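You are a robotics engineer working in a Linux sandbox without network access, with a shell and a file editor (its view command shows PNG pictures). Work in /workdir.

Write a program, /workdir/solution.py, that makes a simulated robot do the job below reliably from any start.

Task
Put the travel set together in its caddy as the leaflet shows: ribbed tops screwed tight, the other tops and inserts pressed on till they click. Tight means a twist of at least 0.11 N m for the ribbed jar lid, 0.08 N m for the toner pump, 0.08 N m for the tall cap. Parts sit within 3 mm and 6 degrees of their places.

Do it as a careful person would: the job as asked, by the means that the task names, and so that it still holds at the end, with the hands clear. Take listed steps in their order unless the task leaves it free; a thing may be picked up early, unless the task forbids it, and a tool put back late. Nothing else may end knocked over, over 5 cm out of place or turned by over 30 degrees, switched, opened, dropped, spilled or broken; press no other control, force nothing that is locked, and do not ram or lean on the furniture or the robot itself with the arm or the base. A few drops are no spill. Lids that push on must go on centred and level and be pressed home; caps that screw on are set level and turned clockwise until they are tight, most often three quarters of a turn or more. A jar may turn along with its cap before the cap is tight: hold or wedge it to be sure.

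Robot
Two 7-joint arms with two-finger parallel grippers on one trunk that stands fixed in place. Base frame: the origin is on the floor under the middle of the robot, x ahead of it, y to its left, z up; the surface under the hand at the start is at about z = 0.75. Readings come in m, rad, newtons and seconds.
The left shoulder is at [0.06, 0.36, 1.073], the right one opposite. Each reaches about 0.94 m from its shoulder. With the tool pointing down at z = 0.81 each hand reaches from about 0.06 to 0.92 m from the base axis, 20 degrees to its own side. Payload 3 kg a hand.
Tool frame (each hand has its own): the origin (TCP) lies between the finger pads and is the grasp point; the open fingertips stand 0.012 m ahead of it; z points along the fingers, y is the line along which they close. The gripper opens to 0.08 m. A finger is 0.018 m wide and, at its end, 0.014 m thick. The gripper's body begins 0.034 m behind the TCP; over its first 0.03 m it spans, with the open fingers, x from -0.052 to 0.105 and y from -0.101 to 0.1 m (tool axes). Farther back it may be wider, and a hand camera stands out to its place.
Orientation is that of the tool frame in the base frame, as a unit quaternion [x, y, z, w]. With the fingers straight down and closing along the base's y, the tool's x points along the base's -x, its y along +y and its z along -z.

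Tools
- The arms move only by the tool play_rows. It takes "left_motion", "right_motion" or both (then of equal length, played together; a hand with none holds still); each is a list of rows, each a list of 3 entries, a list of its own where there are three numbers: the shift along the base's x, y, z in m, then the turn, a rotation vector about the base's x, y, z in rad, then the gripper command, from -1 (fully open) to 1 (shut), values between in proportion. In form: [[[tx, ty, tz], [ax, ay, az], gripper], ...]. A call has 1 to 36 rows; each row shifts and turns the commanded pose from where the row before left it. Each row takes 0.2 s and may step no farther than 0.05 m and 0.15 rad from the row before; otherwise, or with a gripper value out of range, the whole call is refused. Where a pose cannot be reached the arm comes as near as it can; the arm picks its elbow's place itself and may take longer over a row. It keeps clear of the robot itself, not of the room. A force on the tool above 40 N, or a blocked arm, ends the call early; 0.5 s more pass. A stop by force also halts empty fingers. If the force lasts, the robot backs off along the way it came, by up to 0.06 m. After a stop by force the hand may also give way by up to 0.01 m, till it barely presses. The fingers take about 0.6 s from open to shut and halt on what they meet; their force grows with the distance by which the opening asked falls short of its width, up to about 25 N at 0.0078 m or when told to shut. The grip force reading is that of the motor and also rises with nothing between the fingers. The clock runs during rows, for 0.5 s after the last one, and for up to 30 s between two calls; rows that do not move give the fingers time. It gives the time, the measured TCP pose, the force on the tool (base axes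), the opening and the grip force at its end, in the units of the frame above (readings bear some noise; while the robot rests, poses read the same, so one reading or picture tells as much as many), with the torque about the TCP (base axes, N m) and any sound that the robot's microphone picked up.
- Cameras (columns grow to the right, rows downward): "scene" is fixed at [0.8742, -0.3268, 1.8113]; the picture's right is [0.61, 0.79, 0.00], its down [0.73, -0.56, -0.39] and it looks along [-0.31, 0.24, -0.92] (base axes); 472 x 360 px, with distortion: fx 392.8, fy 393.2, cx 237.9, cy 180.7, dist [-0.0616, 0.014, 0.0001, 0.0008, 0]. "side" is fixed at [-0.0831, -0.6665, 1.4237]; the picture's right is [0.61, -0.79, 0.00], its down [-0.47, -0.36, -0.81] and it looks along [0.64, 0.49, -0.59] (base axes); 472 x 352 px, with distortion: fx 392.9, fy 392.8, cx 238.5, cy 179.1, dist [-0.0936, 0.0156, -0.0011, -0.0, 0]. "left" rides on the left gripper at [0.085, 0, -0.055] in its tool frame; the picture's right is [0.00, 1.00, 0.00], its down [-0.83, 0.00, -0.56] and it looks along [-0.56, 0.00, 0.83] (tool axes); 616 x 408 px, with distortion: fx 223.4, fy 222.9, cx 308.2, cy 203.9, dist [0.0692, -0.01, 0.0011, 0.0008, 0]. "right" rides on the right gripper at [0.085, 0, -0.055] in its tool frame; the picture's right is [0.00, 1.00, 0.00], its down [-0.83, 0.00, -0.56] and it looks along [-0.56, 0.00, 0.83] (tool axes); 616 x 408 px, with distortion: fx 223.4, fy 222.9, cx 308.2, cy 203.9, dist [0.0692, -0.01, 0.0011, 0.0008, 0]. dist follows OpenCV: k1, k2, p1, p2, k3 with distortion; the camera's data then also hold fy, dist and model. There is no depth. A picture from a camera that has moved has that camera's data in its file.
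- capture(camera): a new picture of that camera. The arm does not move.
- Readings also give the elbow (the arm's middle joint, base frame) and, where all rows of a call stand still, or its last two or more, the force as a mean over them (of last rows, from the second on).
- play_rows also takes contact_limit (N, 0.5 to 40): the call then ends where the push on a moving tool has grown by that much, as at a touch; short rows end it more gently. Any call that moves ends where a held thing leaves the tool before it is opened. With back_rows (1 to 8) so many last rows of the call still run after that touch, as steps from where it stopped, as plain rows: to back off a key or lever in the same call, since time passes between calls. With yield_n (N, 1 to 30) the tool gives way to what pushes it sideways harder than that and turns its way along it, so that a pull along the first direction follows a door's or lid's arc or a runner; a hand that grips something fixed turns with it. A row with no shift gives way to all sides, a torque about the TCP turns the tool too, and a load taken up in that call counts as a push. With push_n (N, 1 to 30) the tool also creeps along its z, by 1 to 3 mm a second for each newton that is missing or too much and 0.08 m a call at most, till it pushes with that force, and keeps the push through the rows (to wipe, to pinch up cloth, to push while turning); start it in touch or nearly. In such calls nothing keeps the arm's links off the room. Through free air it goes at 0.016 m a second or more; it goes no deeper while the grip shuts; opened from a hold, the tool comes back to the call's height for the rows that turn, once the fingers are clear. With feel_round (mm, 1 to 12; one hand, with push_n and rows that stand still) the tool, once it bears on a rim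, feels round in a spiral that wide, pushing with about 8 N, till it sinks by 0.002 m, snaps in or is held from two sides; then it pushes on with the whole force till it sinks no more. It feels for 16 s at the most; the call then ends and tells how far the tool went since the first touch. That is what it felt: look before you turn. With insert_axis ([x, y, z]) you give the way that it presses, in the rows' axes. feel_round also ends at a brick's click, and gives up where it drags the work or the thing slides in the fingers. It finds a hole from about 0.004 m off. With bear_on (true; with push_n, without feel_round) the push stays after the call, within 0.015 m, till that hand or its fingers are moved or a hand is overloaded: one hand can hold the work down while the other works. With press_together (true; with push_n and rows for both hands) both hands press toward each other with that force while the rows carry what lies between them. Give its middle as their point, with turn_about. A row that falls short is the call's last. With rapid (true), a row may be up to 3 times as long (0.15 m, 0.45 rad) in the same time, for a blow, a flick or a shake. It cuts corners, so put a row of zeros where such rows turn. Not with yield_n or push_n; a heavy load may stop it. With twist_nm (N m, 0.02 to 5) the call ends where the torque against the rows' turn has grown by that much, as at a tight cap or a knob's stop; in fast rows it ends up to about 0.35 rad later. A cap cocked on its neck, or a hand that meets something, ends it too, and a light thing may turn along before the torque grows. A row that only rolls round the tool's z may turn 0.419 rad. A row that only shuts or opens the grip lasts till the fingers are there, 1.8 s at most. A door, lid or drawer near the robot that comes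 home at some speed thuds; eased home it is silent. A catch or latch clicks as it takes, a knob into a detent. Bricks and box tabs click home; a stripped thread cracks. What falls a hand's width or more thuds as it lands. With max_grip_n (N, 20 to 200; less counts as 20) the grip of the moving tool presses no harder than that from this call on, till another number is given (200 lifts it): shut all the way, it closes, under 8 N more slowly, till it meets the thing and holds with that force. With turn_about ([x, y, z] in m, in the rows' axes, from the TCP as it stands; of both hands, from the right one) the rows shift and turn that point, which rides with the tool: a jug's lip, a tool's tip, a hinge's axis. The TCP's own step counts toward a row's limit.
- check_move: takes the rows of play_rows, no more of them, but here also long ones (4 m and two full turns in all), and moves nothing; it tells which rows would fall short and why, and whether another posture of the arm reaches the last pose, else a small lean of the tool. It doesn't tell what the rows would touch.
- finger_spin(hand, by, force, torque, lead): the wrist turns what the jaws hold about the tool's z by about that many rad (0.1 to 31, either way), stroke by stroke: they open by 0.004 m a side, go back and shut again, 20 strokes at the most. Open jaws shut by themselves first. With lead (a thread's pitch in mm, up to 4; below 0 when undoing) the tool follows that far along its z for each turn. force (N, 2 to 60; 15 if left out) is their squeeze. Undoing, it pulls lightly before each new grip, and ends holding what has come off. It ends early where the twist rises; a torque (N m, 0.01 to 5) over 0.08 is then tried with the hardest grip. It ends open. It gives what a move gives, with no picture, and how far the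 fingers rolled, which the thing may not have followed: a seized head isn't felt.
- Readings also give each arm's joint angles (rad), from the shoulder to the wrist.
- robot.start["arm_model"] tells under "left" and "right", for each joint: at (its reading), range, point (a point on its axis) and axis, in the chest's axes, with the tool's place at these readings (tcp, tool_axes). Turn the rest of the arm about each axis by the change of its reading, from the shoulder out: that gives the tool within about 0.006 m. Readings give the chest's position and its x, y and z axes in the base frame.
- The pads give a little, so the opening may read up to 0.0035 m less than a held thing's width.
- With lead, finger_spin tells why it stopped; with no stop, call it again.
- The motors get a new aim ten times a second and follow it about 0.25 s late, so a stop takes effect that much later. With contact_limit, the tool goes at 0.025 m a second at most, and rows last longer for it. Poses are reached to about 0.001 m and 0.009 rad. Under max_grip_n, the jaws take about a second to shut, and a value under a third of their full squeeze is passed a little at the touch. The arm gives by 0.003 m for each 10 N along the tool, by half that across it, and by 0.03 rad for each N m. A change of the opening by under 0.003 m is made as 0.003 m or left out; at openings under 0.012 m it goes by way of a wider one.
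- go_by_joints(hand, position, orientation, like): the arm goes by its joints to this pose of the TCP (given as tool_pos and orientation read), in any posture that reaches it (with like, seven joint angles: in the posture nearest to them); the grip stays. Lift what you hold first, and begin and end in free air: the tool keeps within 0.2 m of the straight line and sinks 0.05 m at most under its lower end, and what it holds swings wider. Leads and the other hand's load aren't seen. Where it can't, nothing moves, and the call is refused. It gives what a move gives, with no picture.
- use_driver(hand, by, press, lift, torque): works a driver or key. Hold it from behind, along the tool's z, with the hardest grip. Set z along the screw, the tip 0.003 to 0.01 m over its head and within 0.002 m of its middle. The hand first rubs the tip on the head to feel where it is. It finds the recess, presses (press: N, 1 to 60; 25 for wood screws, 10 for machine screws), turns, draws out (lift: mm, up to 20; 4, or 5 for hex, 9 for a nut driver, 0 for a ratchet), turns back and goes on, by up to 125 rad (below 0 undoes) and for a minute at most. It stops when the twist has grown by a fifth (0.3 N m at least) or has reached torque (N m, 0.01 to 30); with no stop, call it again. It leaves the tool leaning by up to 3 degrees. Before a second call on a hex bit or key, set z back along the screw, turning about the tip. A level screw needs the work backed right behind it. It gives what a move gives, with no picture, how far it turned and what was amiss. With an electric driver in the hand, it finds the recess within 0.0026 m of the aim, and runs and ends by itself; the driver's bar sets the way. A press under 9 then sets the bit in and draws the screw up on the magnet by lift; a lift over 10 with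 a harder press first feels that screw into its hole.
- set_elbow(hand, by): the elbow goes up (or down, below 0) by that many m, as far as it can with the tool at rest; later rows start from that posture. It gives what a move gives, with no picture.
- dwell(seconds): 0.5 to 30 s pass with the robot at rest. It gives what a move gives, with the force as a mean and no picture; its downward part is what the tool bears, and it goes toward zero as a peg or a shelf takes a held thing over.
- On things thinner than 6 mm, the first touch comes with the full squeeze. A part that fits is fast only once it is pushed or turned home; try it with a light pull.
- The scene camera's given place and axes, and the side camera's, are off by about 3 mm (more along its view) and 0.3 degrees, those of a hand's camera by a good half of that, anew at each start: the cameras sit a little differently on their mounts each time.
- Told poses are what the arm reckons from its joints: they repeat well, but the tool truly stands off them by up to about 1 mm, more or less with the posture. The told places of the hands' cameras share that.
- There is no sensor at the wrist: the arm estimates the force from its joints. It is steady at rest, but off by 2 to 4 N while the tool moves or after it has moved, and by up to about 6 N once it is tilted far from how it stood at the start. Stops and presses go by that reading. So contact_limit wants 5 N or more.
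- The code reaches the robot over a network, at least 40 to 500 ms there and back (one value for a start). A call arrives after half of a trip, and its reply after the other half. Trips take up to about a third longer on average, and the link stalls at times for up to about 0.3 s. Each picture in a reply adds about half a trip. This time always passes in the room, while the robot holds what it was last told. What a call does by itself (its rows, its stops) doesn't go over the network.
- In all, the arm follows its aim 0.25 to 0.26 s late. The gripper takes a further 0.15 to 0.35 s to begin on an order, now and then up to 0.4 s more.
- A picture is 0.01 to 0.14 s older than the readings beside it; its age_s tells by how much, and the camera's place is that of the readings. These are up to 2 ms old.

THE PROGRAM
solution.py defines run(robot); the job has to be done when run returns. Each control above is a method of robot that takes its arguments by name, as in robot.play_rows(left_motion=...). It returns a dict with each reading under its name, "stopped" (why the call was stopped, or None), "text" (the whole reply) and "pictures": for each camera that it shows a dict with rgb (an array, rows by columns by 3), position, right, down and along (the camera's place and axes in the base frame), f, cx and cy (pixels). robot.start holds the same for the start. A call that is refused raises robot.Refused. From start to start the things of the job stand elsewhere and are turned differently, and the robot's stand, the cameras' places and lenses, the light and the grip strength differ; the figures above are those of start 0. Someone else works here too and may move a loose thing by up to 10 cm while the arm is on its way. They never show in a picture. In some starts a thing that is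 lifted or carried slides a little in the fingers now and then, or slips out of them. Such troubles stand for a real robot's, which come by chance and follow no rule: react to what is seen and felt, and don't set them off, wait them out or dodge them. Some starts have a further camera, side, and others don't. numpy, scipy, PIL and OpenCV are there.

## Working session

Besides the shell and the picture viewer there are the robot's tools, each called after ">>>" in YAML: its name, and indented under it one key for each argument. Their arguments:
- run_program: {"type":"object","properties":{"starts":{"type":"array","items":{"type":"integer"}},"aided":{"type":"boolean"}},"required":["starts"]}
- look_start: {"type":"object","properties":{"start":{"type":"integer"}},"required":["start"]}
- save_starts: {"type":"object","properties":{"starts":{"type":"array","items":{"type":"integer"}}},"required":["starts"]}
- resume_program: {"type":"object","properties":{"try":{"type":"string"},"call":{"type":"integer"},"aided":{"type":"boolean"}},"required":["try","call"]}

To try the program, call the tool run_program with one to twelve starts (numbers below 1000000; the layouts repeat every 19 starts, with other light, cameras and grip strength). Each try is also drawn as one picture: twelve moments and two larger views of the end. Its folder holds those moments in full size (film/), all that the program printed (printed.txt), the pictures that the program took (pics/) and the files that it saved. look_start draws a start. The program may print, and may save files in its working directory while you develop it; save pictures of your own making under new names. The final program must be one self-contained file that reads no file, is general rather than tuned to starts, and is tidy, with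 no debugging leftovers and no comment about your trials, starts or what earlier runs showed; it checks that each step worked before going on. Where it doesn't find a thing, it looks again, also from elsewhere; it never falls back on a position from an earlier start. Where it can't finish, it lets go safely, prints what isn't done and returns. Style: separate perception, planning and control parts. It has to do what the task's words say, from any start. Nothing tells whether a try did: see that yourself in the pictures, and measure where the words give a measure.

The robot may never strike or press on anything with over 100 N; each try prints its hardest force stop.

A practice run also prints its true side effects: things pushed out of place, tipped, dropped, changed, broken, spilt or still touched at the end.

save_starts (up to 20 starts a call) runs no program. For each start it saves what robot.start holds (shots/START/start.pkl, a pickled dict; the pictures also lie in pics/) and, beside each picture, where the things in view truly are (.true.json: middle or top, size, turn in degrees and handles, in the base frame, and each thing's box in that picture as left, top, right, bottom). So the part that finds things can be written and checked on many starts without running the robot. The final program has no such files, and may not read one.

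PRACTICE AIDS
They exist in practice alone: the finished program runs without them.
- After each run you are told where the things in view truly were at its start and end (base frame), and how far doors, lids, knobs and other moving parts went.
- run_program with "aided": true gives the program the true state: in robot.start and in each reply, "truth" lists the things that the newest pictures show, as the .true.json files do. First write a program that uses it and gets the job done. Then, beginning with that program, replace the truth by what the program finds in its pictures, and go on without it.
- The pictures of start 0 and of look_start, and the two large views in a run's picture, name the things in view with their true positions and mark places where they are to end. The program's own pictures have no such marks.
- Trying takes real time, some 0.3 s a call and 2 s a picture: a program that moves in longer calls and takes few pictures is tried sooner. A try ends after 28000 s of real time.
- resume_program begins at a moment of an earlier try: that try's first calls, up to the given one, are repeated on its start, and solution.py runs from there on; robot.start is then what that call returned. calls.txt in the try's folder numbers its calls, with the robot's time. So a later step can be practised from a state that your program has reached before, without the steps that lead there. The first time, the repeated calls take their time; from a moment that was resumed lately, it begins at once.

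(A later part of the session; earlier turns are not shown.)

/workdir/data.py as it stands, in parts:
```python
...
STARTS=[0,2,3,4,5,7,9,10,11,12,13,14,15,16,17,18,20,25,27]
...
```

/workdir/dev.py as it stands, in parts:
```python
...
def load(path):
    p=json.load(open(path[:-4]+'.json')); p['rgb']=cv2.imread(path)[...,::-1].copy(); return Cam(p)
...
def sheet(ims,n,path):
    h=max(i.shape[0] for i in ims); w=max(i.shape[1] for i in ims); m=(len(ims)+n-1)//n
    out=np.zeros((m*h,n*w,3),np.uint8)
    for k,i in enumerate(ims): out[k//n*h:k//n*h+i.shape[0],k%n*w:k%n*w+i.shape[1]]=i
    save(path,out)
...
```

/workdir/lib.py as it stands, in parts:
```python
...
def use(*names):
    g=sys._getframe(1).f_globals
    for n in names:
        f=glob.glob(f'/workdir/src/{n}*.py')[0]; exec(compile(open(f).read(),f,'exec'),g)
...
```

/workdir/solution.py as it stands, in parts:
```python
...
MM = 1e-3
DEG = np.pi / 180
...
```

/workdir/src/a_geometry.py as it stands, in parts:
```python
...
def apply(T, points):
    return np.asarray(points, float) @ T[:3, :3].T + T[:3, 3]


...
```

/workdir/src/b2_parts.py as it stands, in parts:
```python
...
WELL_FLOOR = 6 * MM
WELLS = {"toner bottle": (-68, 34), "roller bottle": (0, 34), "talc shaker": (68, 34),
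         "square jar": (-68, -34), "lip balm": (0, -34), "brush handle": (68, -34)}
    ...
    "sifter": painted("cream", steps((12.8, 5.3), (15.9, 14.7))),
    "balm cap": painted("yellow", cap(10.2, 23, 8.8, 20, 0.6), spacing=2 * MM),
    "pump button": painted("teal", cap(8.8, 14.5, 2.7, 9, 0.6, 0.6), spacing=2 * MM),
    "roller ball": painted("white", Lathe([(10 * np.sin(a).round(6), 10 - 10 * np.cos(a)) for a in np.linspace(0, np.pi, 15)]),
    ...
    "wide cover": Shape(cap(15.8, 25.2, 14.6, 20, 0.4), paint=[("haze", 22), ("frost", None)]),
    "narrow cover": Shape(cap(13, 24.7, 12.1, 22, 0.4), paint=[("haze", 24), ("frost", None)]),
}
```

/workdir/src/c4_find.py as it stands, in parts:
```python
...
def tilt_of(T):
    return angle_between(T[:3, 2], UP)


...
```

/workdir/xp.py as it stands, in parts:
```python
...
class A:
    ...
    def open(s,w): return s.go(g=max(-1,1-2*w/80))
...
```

```bash
cd /workdir; cat t_det.py lib.py data.py mk.sh det_all.sh
```

```text
from lib import *
use('a_','b1','b2','b3','b4','c1','c2','c3','c4')
RIGHT={'roller ball','talc shaker','brush handle','tall cap','sifter','brush head','talc cap','wide cover'}
def prep(s):
    V=views(s,globals())
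    for h in HANDS:
        g=colour_gain([v for v in views(s,globals(),('over','survey')) if v.hand==h])
        for v in V:
            if v.hand==h: v.gain=g
def detect(s):
    t0=time.time(); prep(s); rng=np.random.default_rng(0); O=views(s,globals(),('over',)); A=views(s,globals(),('over','survey')); F={}
    table=find_table(A); E=Evidence(A,table,('wood',))
    F['left mat']=find_standing(SHAPES['mat'],E,around([0.5,0.3],np.array([0.35,0.3])),[-0.15,0,0.15],rng)
    F['right mat']=find_standing(SHAPES['mat'],E,around([0.5,-0.4],np.array([0.35,0.3])),[-0.15,0,0.15],rng)
    mid=(F['left mat'].pose[:3,3]+F['right mat'].pose[:3,3])/2
    E=Evidence(A,table)
    F['leaflet']=find_standing(SHAPES['leaflet'],E,around(mid[:2]+[0.275,0.2],np.array([0.125,0.3])),[-0.2,0,0.2],rng,LEAFLET_LEAN); E.explain(SHAPES['leaflet'],F['leaflet'].pose)
    F['basket']=find_standing(SHAPES['basket'],E,around(mid[:2]+[0.325,-0.25],np.array([0.125,0.25])),[-0.2,0,0.2],rng); E.explain(SHAPES['basket'],F['basket'].pose)
    F['caddy']=find_standing(SHAPES['caddy'],E,around(mid,0.17),np.arange(8)*np.pi/8,rng)
    F['pump stand']=fit_pose(SHAPES['pump stand'],F['left mat'].pose@STAND_ON_MAT,A,stiffness([3*MM,3*MM,1*MM],0.002))
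    t1=time.time()
    for h in HANDS:
        E=Evidence([v for v in A if v.hand==h],table); others=[]
        for n in ('leaflet','basket','caddy','pump stand'): E.explain(SHAPES[n],F[n].pose)
        others=[(SHAPES[n],F[n].pose) for n in ('caddy','pump stand')]
        for n in LOOSE_ORDER:
            if (n in RIGHT)!=(h=='right'): continue
            f=find_loose(n,E,around(F[h+' mat'].pose[:3,3],0.25,table),others,[F[k+' mat'].pose for k in HANDS],rng)
            t=truths(s).get(n)
            if t and np.abs(apply(f.pose,SHAPES[n].middle)-t['centre']).max()>0.01:
                g=find_loose(n,E,around(t['centre'],0.008),others,[F[k+' mat'].pose for k in HANDS],rng); print('   true',s,n,'sup %.2f fill %.2f worth %.2f vs %.2f'%(g.support,g.fill,g.worth,f.worth),(apply(g.pose,SHAPES[n].middle)-t['centre'])*1000)
            F[n]=f; E.explain(SHAPES[n],f.pose); others.append((SHAPES[n],f.pose))
    TT=truths(s); bad=[]
    for n,f in F.items():
        if n in TT:
            e=(apply(f.pose,SHAPES[n].middle)-TT[n]['centre'])*1000; dt=tilt_of(f.pose)/DEG-TT[n]['tilt']
            if n=='caddy': dt=wrapped(heading(f.pose[:3,0])-TT[n]['yaw']*DEG)/DEG
            if np.abs(e).max()>3 or (abs(dt)>5 and n!='roller ball'): bad.append('%s e=%s tilt %.0f/%d sup %.2f fill %.2f'%(n,e.round(0),tilt_of(f.pose)/DEG,TT[n]['tilt'],f.support,f.fill))
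        elif f.support<(0.45 if n in LOOSE_ORDER else 0.33) or (f.fill<0.3 and n!='pump stand'): bad.append('%s? sup %.2f fill %.2f'%(n,f.support,f.fill))
    print(s,'%.0f+%.0fs'%(t1-t0,time.time()-t1),' | '.join(bad),[n for n in LOOSE_ORDER if n not in F] or '',flush=True)
    pickle.dump({n:(f.pose,f.support,f.fill) for n,f in F.items()},open(f'tmp/det{s}.pkl','wb'))
    pickle.dump({n:f.worth for n,f in F.items()},open(f'tmp/worth{s}.pkl','wb'))
    import lib; lib._views.clear()
if __name__=='__main__':
    for s in (list(map(int,sys.argv[1:])) or STARTS): detect(s)
import sys,glob,json,pickle,time
def use(*names):
    g=sys._getframe(1).f_globals
    for n in names:
        f=glob.glob(f'/workdir/src/{n}*.py')[0]; exec(compile(open(f).read(),f,'exec'),g)
import numpy as np, cv2
np.set_printoptions(linewidth=200,suppress=True,precision=2)
from data import *
from lib_truth import truth
from dev import save,sheet
def loadpic(path):
    p=json.load(open(path[:-4]+'.json')); p['rgb']=cv2.imread(path)[...,::-1].copy(); return p
def zoom(img,box,k,marks=(),gain=1.0,gamma=1.0):
    x0,y0,x1,y1=box; M=np.array([[k,0,-x0*k+(k-1)/2],[0,k,-y0*k+(k-1)/2]],float)
    o=cv2.warpAffine(np.clip(255*(np.clip(img*gain,0,255)/255.)**gamma,0,255).astype(np.uint8),M,(int((x1-x0)*k),int((y1-y0)*k)),flags=cv2.INTER_CUBIC)
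    for uv,col in marks:
        for u,v in uv@M[:,:2].T+M[:,2]: cv2.circle(o,(int(u*16),int(v*16)),14,col,-1,cv2.LINE_AA,4)
    return o
def truth_pose(t,S):
    import numpy as np
    T=np.eye(4); T[:3,3]=t['centre']; T[2,3]-=S.height/2
    a=np.radians(t.get('yaw',0) or 0); T[:2,:2]=[[np.cos(a),-np.sin(a)],[np.sin(a),np.cos(a)]]
    return T
def crop(v,P,half,size=300,marks=(),gain=1.0,gamma=0.8):
    c=v.project(np.array(P)); r=half*223/((np.array(P)-v.eye)@v.camera[:3,2])
    im=zoom(v.image,(c[0]-r,c[1]-r,c[0]+r+1,c[1]+r+1),size/2/r,marks,gain,gamma)
    return im[:size,:size]
TRUE_NAME={'ribbed jar lid':'jar lid','travel caddy':'caddy'}
def truths(s):
    return {TRUE_NAME.get(n,n):t for n,t in truth(s%19).items()}
_views={}
def views(s,g,tags=('over','survey','calib')):
    if s not in _views:
        C=caps(s); out=[]
        for h in g['HANDS']:
            V=[g['View'](p,h,0.08) for hh,tag,o,p in C if hh==h and o[h+'_width']>0.07 and tag!='calib']
            M,sup=g['find_mount'](V)
            out+=[(tag,g['View'](p,h,o[h+'_width'],M)) for hh,tag,o,p in C if hh==h]
        _views[s]=out
    return [v for tag,v in _views[s] if tag in tags]
import pickle,glob,os
STARTS=[0,2,3,4,5,7,9,10,11,12,13,14,15,16,17,18,20,25,27]
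def caps(s):
    f=glob.glob(f'/workdir/runs/00[67]_start{s}/log.pkl')[0]
    return [e[1:] for e in pickle.load(open(f,'rb')) if e[0]=='cap']
#!/bin/bash
cat "$@" > solution.py
(python t_det.py 0 2 3 4 5 7 9 10 11 12 > tmp/o1 2>&1 &  python t_det.py 13 14 15 16 17 18 20 25 27 > tmp/o2 2>&1; wait); cat tmp/o1 tmp/o2 | cut -c1-420
```

```bash
cd /workdir; cat xp.py; for f in e7.py e9.py e10.py; do echo "#### $f"; cat $f; done
```

```text
import pickle
class A:
    def __init__(s,robot,h):
        s.r=robot; s.h=h; s.g=-1; s.take(robot.start); s.c=s.T.copy()
    def take(s,o):
        if o.get('heard'): print('HEARD',o['heard'],o['time_s'])
        s.o=o; h=s.h; s.T=pose(Rotation.from_quat(o[h+'_orientation']).as_matrix(),o[h+'_tool_pos']); s.F=np.array(o[h+'_wrist_force']); s.M=np.array(o[h+'_torque']); s.w=o[h+'_width']; return o
    def extra(s):
        return ' | '.join(l for l in s.o['text'].split('\n') if not l.startswith(('left_','right_','chest','time_s','left joints','right joints','stops so far')))
    def say(s,tag):
        print('%s t=%.0f p=%s cz=%.1f yaw=%.1f F=%s Mz=%.2f w=%.1f %s'%(tag,s.o['time_s'],np.round(s.T[:3,3]*1000,1),s.c[2,3]*1000,heading(-s.T[:3,0])/DEG,s.F,s.M[2],s.w*1000,s.extra()))
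    def play(s,rows,**kw):
        o=s.take(s.r.play_rows(**{s.h+'_motion':rows},**kw))
        if o['stopped'] or 'push_n' in kw or 'yield_n' in kw: s.c=s.T.copy()
        return o
    def go(s,p=None,R=None,g=None,step=0.045,rstep=0.14,hold=0,**kw):
        G=pose(s.c[:3,:3] if R is None else R,s.c[:3,3] if p is None else p)
        if g is not None: s.g=g
        d=G[:3,3]-s.c[:3,3]; w=rotvec_of(G[:3,:3]@s.c[:3,:3].T); n=max(1,int(np.ceil(max(np.linalg.norm(d)/step,np.linalg.norm(w)/rstep))))
        rows=[[(d/n).tolist(),(w/n).tolist(),s.g]]*n+[[[0,0,0],[0,0,0],s.g]]*hold; s.c=G
        for i in range(0,len(rows),36):
            o=s.play(rows[i:i+36],**kw)
            if o['stopped']: s.say('STOP'); break
        return o
    def jump(s,p,R,q7=None):
        if not hasattr(s,'K'): o=s.r.start; s.K=Kinematics(o['arm_model'][s.h],pose(np.array(o['chest axes']).T,o['chest position']))
        T=pose(R,p); q0=np.array(s.o[s.h+'_joint angles']); c=s.K.postures(T,q0)
        q=min(c,key=lambda q:0.2*np.abs(q-q0).max()+6*max(0,0.4-s.K.slack(q))+1.5*abs(q[2]))
        s.take(s.r.go_by_joints(hand=s.h,position=T[:3,3].tolist(),orientation=Rotation.from_matrix(R).as_quat().tolist(),like=q.tolist())); s.c=T
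    def by(s,d,**kw): return s.go(s.c[:3,3]+np.array(d)*MM,**kw)
    def open(s,w): return s.go(g=max(-1,1-2*w/80))
    def pick(s,p,z,yaw,w,lean=0,grip=20,up=0.93):
        s.go([p[0],p[1],up],pointing_down(yaw*DEG,lean*DEG),g=max(-1,1-2*(w+16)/80)); s.go([p[0],p[1],z],step=0.03)
        s.go(g=1,max_grip_n=grip); s.go(); s.say('picked'); s.go([p[0],p[1],up])
    def profile(s,tag,n,step=1.0,fmax=15):
        s.go(hold=2); F0=s.F[2]; out=[]
        for i in range(n):
            s.by([0,0,-step],hold=2); out.append('%.1f:%.1f%s'%(s.T[2,3]*1000,s.F[2]-F0,s.extra()[:80]))
            if s.F[2]-F0>fmax or s.o['stopped']: break
        print(tag,' '.join(out)); s.say('  end')
    def leave(s,w,up=0.93):
        s.open(w+12); s.go([*s.c[:2,3],up])
CAD=pose(turn(-92.4*DEG*UP),[0.5794,-0.1665,0.75])
def well(x,y): return apply(CAD,[x*MM,y*MM,0])
W=dict(toner=well(-68,34),roller=well(0,34),talc=well(68,34),jar=well(-68,-34),balm=well(0,-34),brush=well(68,-34))
#### e7.py
def run(robot):
    L=A(robot,'left'); L.g=1
    def tr():
        t={x['name']:x for x in robot.capture(camera='left')['truth']}
        return 'caddy %s jar %s lid %s rel %.0f'%(t['travel caddy']['yaw'],t['square jar']['yaw'],t['ribbed jar lid']['yaw'],wrapped(t['ribbed jar lid']['yaw']-t['square jar']['yaw'],360))
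    def back(): L.open(58); L.go(R=pointing_down(0*DEG)); L.go(R=pointing_down(100*DEG)); L.go(g=1,max_grip_n=200); L.go(hold=1)
    back(); L.play([[[0,0,0],[0,0,-0.3],1]]*12,push_n=5,twist_nm=0.15); L.say('a'); print(tr()); back()
    L.play([[[0,0,0],[0,0,-0.1],1]]*14,push_n=12,twist_nm=0.15); L.say('b'); print(tr())
    for k in range(14):
        L.play([[[0,0,0],[0,0,-0.04],1]]*2+[[[0,0,0],[0,0,0],1]]*2,push_n=14); L.say(tr())
    L.leave(48); print(tr())
#### e9.py
def run(robot):
    R=A(robot,'right'); log=[]
    def tr(*n,cam='right'):
        t={x['name']:x for x in robot.capture(camera=cam)['truth']}
        return ' '.join('%s %s %s'%(a,t[a]['centre'],t[a]['tilt']) for a in n if a in t)
    B=np.array([0.608,-0.314,0.774]); R.open(32); R.jump(B+[0,0,0.15],pointing_down(135*DEG)); print(tr('roller ball')); R.go(B+[0,0,0.06]); R.go(B,contact_limit=8); R.go(g=1); R.go(); R.say('ball'); R.by([0,0,150]);  print(tr('roller ball'))
    p=np.array([0.6155,-0.168,0.852]); R.go(p+[0,0,0.07],pointing_down(90*DEG)); R.go(p,step=0.02); R.profile('ball',10,1.0,3); R.open(32); R.by([0,0,60]); print(tr('roller ball','ball holder'))
    R.c=R.T.copy(); P=[0.616,-0.168]; R.go([*P,0.9],pointing_down(90*DEG),g=1); R.go([*P,0.860],step=0.02); R.profile('ball',24,1.0,30); R.go([*P,0.93],g=-1);  print(tr('roller ball','ball holder'))
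#### e10.py
def run(robot):
    R=A(robot,'right'); R.g=1
    print([R.take(robot.dwell(seconds=0.5))['right_torque'][2] for _ in range(6)], [R.take(robot.dwell(seconds=3))['right_torque'][2] for _ in range(4)]); print(R.extra(), [k for k in R.o if 'mean' in k])
    def test(push):
        out=[]
        for tw in (0.03,0.05,0.07,0.09,0.12,0.15,0.2,0.25):
            kw=dict(push_n=push) if push else {}
            if push: R.play([[[0,0,0],[0,0,0],R.g]]*5,**kw)
            y0=heading(-R.T[:3,0]); o=R.play([[[0,0,0],[0,0,-0.03],R.g]]*10,twist_nm=tw,**kw)
            out.append('%.2f:%s%.0f(%.2f)'%(tw,'STOP' if o['stopped'] else '',wrapped(y0-heading(-R.T[:3,0]))/DEG,R.M[2]))
        print('push',push,' '.join(out),R.F,R.T[2,3])
    def back(): R.open(46); R.go([0.6165,-0.1672,0.846],R=pointing_down(0)); R.go(R=pointing_down(90*DEG))
    test(0) if 0 else None
    R.open(46); test(0)
    for push in (6,12,18):
        back(); R.go(g=1); R.go(); test(push)
```

```bash
cd /workdir; for f in e6.py e8.py e11.py; do echo "#### $f"; cat $f; done; cat dev.py | head -60; cat lib_truth.py; ls runs | tr '\n' ' '
```

```text
#### e6.py
def run(robot):
    L=A(robot,'left'); R=A(robot,'right')
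    T={t['name']:np.array(t['centre']) for t in robot.start['truth']}
    T.update({'sifter':[0.488,-0.463,0.762],'brush head':[0.494,-0.531,0.768],'talc cap':[0.569,-0.486,0.764],'wide cover':[0.532,-0.603,0.764]})
    def put(X,w,z,yaw,tag,n=12,fmax=12,step=1.0,up=0.93):
        X.go([*W[w][:2],up],pointing_down(yaw*DEG)); X.go([*W[w][:2],z],step=0.02); X.profile(tag,n,step,fmax)
    R.go([0.42,-0.58,1.06])
    L.pick(T['lip balm'],0.786,0,20); put(L,'balm',0.786,0,'balm in well (foot 30 under tcp)'); L.leave(20)
    L.pick(T['square jar'],0.792,33,48); put(L,'jar',0.792,-2.4,'jar in well (foot 36 under)'); L.leave(48)
    L.pick(T['cream refill'],0.806,0,33); put(L,'jar',0.815,-2.4,'refill in jar (foot 50 under)',n=18,fmax=25); L.leave(33)
    L.pick(T['ribbed jar lid'],0.775,20,48); put(L,'jar',0.82,40,'lid on jar (foot 19 under)',n=22,fmax=8)
    for k in range(5):
        L.play([[[0,0,0],[0,0,-0.1],1]]*5,push_n=5,twist_nm=0.2); L.say('turn')
    L.leave(48)
    L.go([0.42,0.4,1.06],pointing_down())
    R.take(L.o)
    R.pick(T['brush handle'],0.796,0,24); put(R,'brush',0.796,0,'handle in well (foot 40 under)'); R.leave(24)
    R.pick(T['brush head'],0.770,0,31); put(R,'brush',0.826,0,'head on handle (foot 14 under)',n=25,fmax=28); R.leave(31)
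    R.pick(T['wide cover'],0.770,0,32); put(R,'brush',0.836,0,'cover on head (foot 20 under)',n=25,fmax=28); R.leave(32)
    R.pick(T['talc shaker'],0.802,0,38); put(R,'talc',0.802,0,'talc in well (foot 46 under)'); R.leave(38)
    R.pick(T['sifter'],0.775,0,31); put(R,'talc',0.842,0,'sifter (foot 19 under)',n=25,fmax=28); R.leave(31)
    R.pick(T['talc cap'],0.772,20,37); put(R,'talc',0.842,0,'talc cap (foot 16 under)',n=25,fmax=28); R.leave(37)
    robot.capture(camera='right'); robot.capture(camera='scene')
#### e8.py
AX=-32
def run(robot):
    L=A(robot,'left'); R=A(robot,'right'); log=[]
    def truth(cam='scene'): return {x['name']:x for x in robot.capture(camera=cam)['truth']}
    R.go([0.42,-0.58,1.06],pointing_down(),g=-1)
    T={k:np.array(v['centre']) for k,v in truth().items()}
    for k in W: W[k]+=[0,0.0005,0]
    def put(X,w,z,yaw,tag,n=12,fmax=12,step=1.0,up=0.97):
        X.go([*W[w][:2],up],pointing_down(yaw*DEG)); X.go([*W[w][:2],z],step=0.02); X.profile(tag,n,step,fmax); print(X.extra())
    L.pick([0.461,0.131],0.802,0,35,up=0.97); put(L,'roller',0.804,-90,'roller in well (46)',fmax=6); L.leave(35,0.97)
    L.pick([0.656,-0.010],0.815,-35,36,up=0.97); put(L,'toner',0.817,-2.7,'toner in well (59)',fmax=6); L.leave(36,0.97)
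    L.pick([0.474,0.074],0.776,-90,26,up=0.97,grip=200); put(L,'roller',0.845,-90,'holder (20)',n=22,fmax=22); L.leave(26,0.97)
    ax=level(AX*DEG); c=T['toner pump']+ax*0.019; print('pump',T['toner pump'])
    Q=pointing_down(heading(ax),45*DEG)
    L.go(c+[0,0,0.15],pointing_down(heading(ax))); L.go(c+[0,0,0.10],Q,g=-0.1); L.go(c-Q[:,2]*0.04); robot.capture(camera='left'); L.go(c+[0,0,0.001],step=0.02); L.go(g=1); L.go(); L.say('pump'); L.by([0,0,200])
    G=inverse(pose(Q,c+[0,0,0.001]))@pose(np.c_[np.cross(ax,UP),np.cross(ax,np.cross(ax,UP)),ax],c-ax*0.0635)
    Q=pointing_down(-60*DEG,-45*DEG); print((Q@G[:3,:3])[:,2])
    p=W['toner']+[0,0,0.105]-Q@G[:3,3]; L.go(p+[0,0,0.03],Q); L.go(p); robot.capture(camera='left'); L.by([0,0,-62],step=0.015); L.profile('pump (tip z-63)',18,1.0,6); robot.capture(camera='left')
    L.open(42); L.go(L.c[:3,3]-Q[:,2]*0.06); L.go([*W['toner'][:2],0.95],pointing_down(0)); t=truth('left'); print(t['toner pump'])
#### e11.py
def run(robot):
    L=A(robot,'left'); L.g=1
    def tr(a='toner bottle',b='toner pump',cam='left'):
        t={x['name']:x for x in robot.capture(camera=cam)['truth']}
        try: return 'body %s cap %s rel %.0f c %s tilt %s'%(t[a]['yaw'],t[b]['yaw'],wrapped(t[b]['yaw']-t[a]['yaw'],360),t[b]['centre'],t[b]['tilt'])
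        except KeyError as e: return 'no %s'%e
    P=np.array([0.617,-0.1005]); L.say('0 '+tr()); print(L.o['left_joint angles'],np.round(rotvec_of(L.T[:3,:3]@pointing_down(-90*DEG).T)/DEG,1))
    L.open(38); L.say('1 '+tr())
    for y in (-45,0,45,90):
        L.go([*P,0.843],R=pointing_down(y*DEG)); L.say('2 '+tr())
    L.go(g=1); L.say('3 '+tr())
from base import *
import json,glob
def load(path):
    p=json.load(open(path[:-4]+'.json')); p['rgb']=cv2.imread(path)[...,::-1].copy(); return Cam(p)
def save(path,rgb): cv2.imwrite(path,np.ascontiguousarray(rgb[...,::-1]))
def sheet(ims,n,path):
    h=max(i.shape[0] for i in ims); w=max(i.shape[1] for i in ims); m=(len(ims)+n-1)//n
    out=np.zeros((m*h,n*w,3),np.uint8)
    for k,i in enumerate(ims): out[k//n*h:k//n*h+i.shape[0],k%n*w:k%n*w+i.shape[1]]=i
    save(path,out)
def virt(c,P,half,size=300,up=(0,0,1),gain=1.0):
    """rectified crop looking at P, half-width in m at P"""
    P=np.array(P,float); z=P-c.pos; D=np.linalg.norm(z); z/=D
    x=np.cross(z,up); 
    if np.linalg.norm(x)<1e-3: x=np.cross(z,[1,0,0])
    x/=np.linalg.norm(x); y=np.cross(z,x)
    g=(np.arange(size)+.5)/size*2-1; X,Y=np.meshgrid(g*half,g*half)
    uv=c.project(P+X[...,None]*x+Y[...,None]*y).astype(np.float32)
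    return cv2.convertScaleAbs(cv2.remap(c.rgb,uv[...,0],uv[...,1],cv2.INTER_CUBIC),alpha=gain)
def planeview(c,O,ex,ey,xr,yr,ppm=4,grid=10,gain=1.5):
    """resample on the plane O+x*ex+y*ey (mm ranges), y up, with ticks"""
    xs=np.arange(xr[0]*ppm,xr[1]*ppm)/ppm; ys=np.arange(yr[1]*ppm,yr[0]*ppm,-1)/ppm
    X,Y=np.meshgrid(xs,ys); uv=c.project(np.array(O)+X[...,None]*np.array(ex)/1000+Y[...,None]*np.array(ey)/1000).astype(np.float32)
    im=cv2.convertScaleAbs(cv2.remap(c.rgb,uv[...,0],uv[...,1],cv2.INTER_CUBIC),alpha=gain); ov=im.copy()
    for x in range(int(np.ceil(xr[0]/grid))*grid,xr[1],grid):
        u=int((x-xr[0])*ppm); cv2.line(ov,(u,0),(u,im.shape[0]),(255,255,0),1)
        if x%(2*grid)==0: cv2.putText(im,str(x),(u+1,10),0,0.35,(255,255,0),1); cv2.putText(ov,str(x),(u+1,10),0,0.35,(255,255,0),1)
    for y in range(int(np.ceil(yr[0]/grid))*grid,yr[1],grid):
        v=int((yr[1]-y)*ppm); cv2.line(ov,(0,v),(im.shape[1],v),(255,255,0),1)
        if y%(2*grid)==0: cv2.putText(im,str(y),(0,v-1),0,0.35,(255,255,0),1); cv2.putText(ov,str(y),(0,v-1),0,0.35,(255,255,0),1)
    return cv2.addWeighted(im,0.75,ov,0.25,0)
def ortho(c,z=0.753,xr=(0.1,1.0),yr=(-0.75,0.65),res=0.002):
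    xs=np.arange(xr[1],xr[0],-res); ys=np.arange(yr[1],yr[0],-res); Y,X=np.meshgrid(ys,xs)
    P=np.stack([X,Y,X*0+z],-1); q=(P-c.pos)@c.R.T; ok=(q[...,2]>0.02)&(np.hypot(q[...,0],q[...,1])<1.7*q[...,2])
    uv=c.project(P).astype(np.float32); uv[~ok]=-10
    return cv2.remap(c.rgb,uv[...,0],uv[...,1],cv2.INTER_LINEAR)
import json,glob
def truth(s):
    T={}
    for f in sorted(glob.glob(f'/workdir/shots/{s}/pics/*.true.json')):
        for t in json.load(open(f))['things']: T[t['name']]=t
    return T
002_start0 003_start0 004_start0 004_start13 004_start4 005_start0 006_start0 006_start1 006_start10 006_start11 006_start2 006_start3 006_start4 006_start5 006_start6 006_start7 006_start8 006_start9 007_start12 007_start13 007_start14 007_start15 007_start16 007_start17 007_start18 007_start20 007_start25 007_start27 008_start0 009_start0 010_start0 011_start0 012_start0 013_start0 014_start0 015_start0 016_start0 017_start0 018_start0 019_start0 020_start0 021_start0 022_start0 023_start0 024_start0 025_start0 
```

View /workdir/start0/pics/000_scene.png

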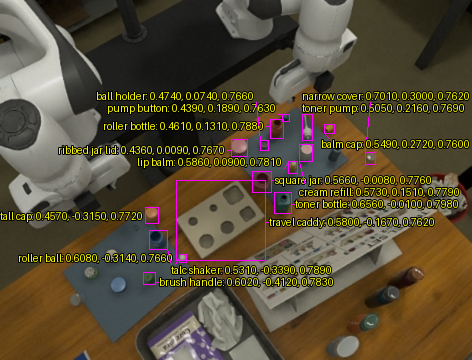

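```bash
cd /workdir; cat > t_map.py <<'EOF'
from lib import *
use('a_','b1','b2','b3','b4','c1','c2','c3','c4')
SH={'square jar':'jar','toner bottle':'ton','jar lid':'lid','talc shaker':'talc','roller bottle':'rol','tall cap':'tall','talc cap':'tcap','cream refill':'ref','brush handle':'han','brush head':'head','lip balm':'balm','toner pump':'pump','sifter':'sif','balm cap':'bcap','pump button':'but','roller ball':'ball','ball holder':'hold','wide cover':'wide','narrow cover':'nar'}
def draw(D,title,k=0.55):
    im=np.full((int(800*k),int(1400*k),3),255,np.uint8)
    def px(P): return np.c_[(0.62-P[:,1])*1000*k,(0.98-P[:,0])*1000*k].astype(np.int32)
    for n,(T,*_) in D.items():
        S=SHAPES['mat' if 'mat' in n else n]; h=cv2.convexHull(px(apply(T,S.cloud)))
        col=(150,150,150) if n not in SH else ((220,0,0) if tilt_of(T)>30*DEG else (0,150,0) if tilt_of(T)>2*DEG else (0,0,200))
        cv2.polylines(im,[h],True,col,1,cv2.LINE_AA)
        if n in SH:
            c=px(apply(T,[S.middle]))[0]; cv2.putText(im,SH[n]+('%d'%round(tilt_of(T)/DEG) if tilt_of(T)>2*DEG else ''),(c[0]-10,c[1]-9),0,0.35,col,1,cv2.LINE_AA)
        if n=='caddy':
            for w,(x,y) in WELLS.items():
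                c=px(apply(T,[[x*MM,y*MM,0]]))[0]; cv2.putText(im,SH[w][:2],(c[0]-6,c[1]+3),0,0.33,(90,90,90),1,cv2.LINE_AA)
    for x in (0.2,0.4,0.6,0.8): c=px(np.array([[x,0.62,0]]))[0]; cv2.putText(im,str(x),tuple(c),0,0.35,(0,0,0),1)
    for y in (-0.6,-0.3,0,0.3): c=px(np.array([[0.19,y,0]]))[0]; cv2.putText(im,str(y),tuple(c),0,0.35,(0,0,0),1)
    cv2.putText(im,title,(5,15),0,0.5,(0,0,0),1); return im
if __name__=='__main__':
    ims=[draw(pickle.load(open(f'tmp/det{s}.pkl','rb')),str(s)) for s in STARTS]
    sheet(ims[:6],2,'tmp/map0.png'); sheet(ims[6:12],2,'tmp/map1.png'); sheet(ims[12:],2,'tmp/map2.png')
EOF
python t_map.py
```

```text
(no output)
```

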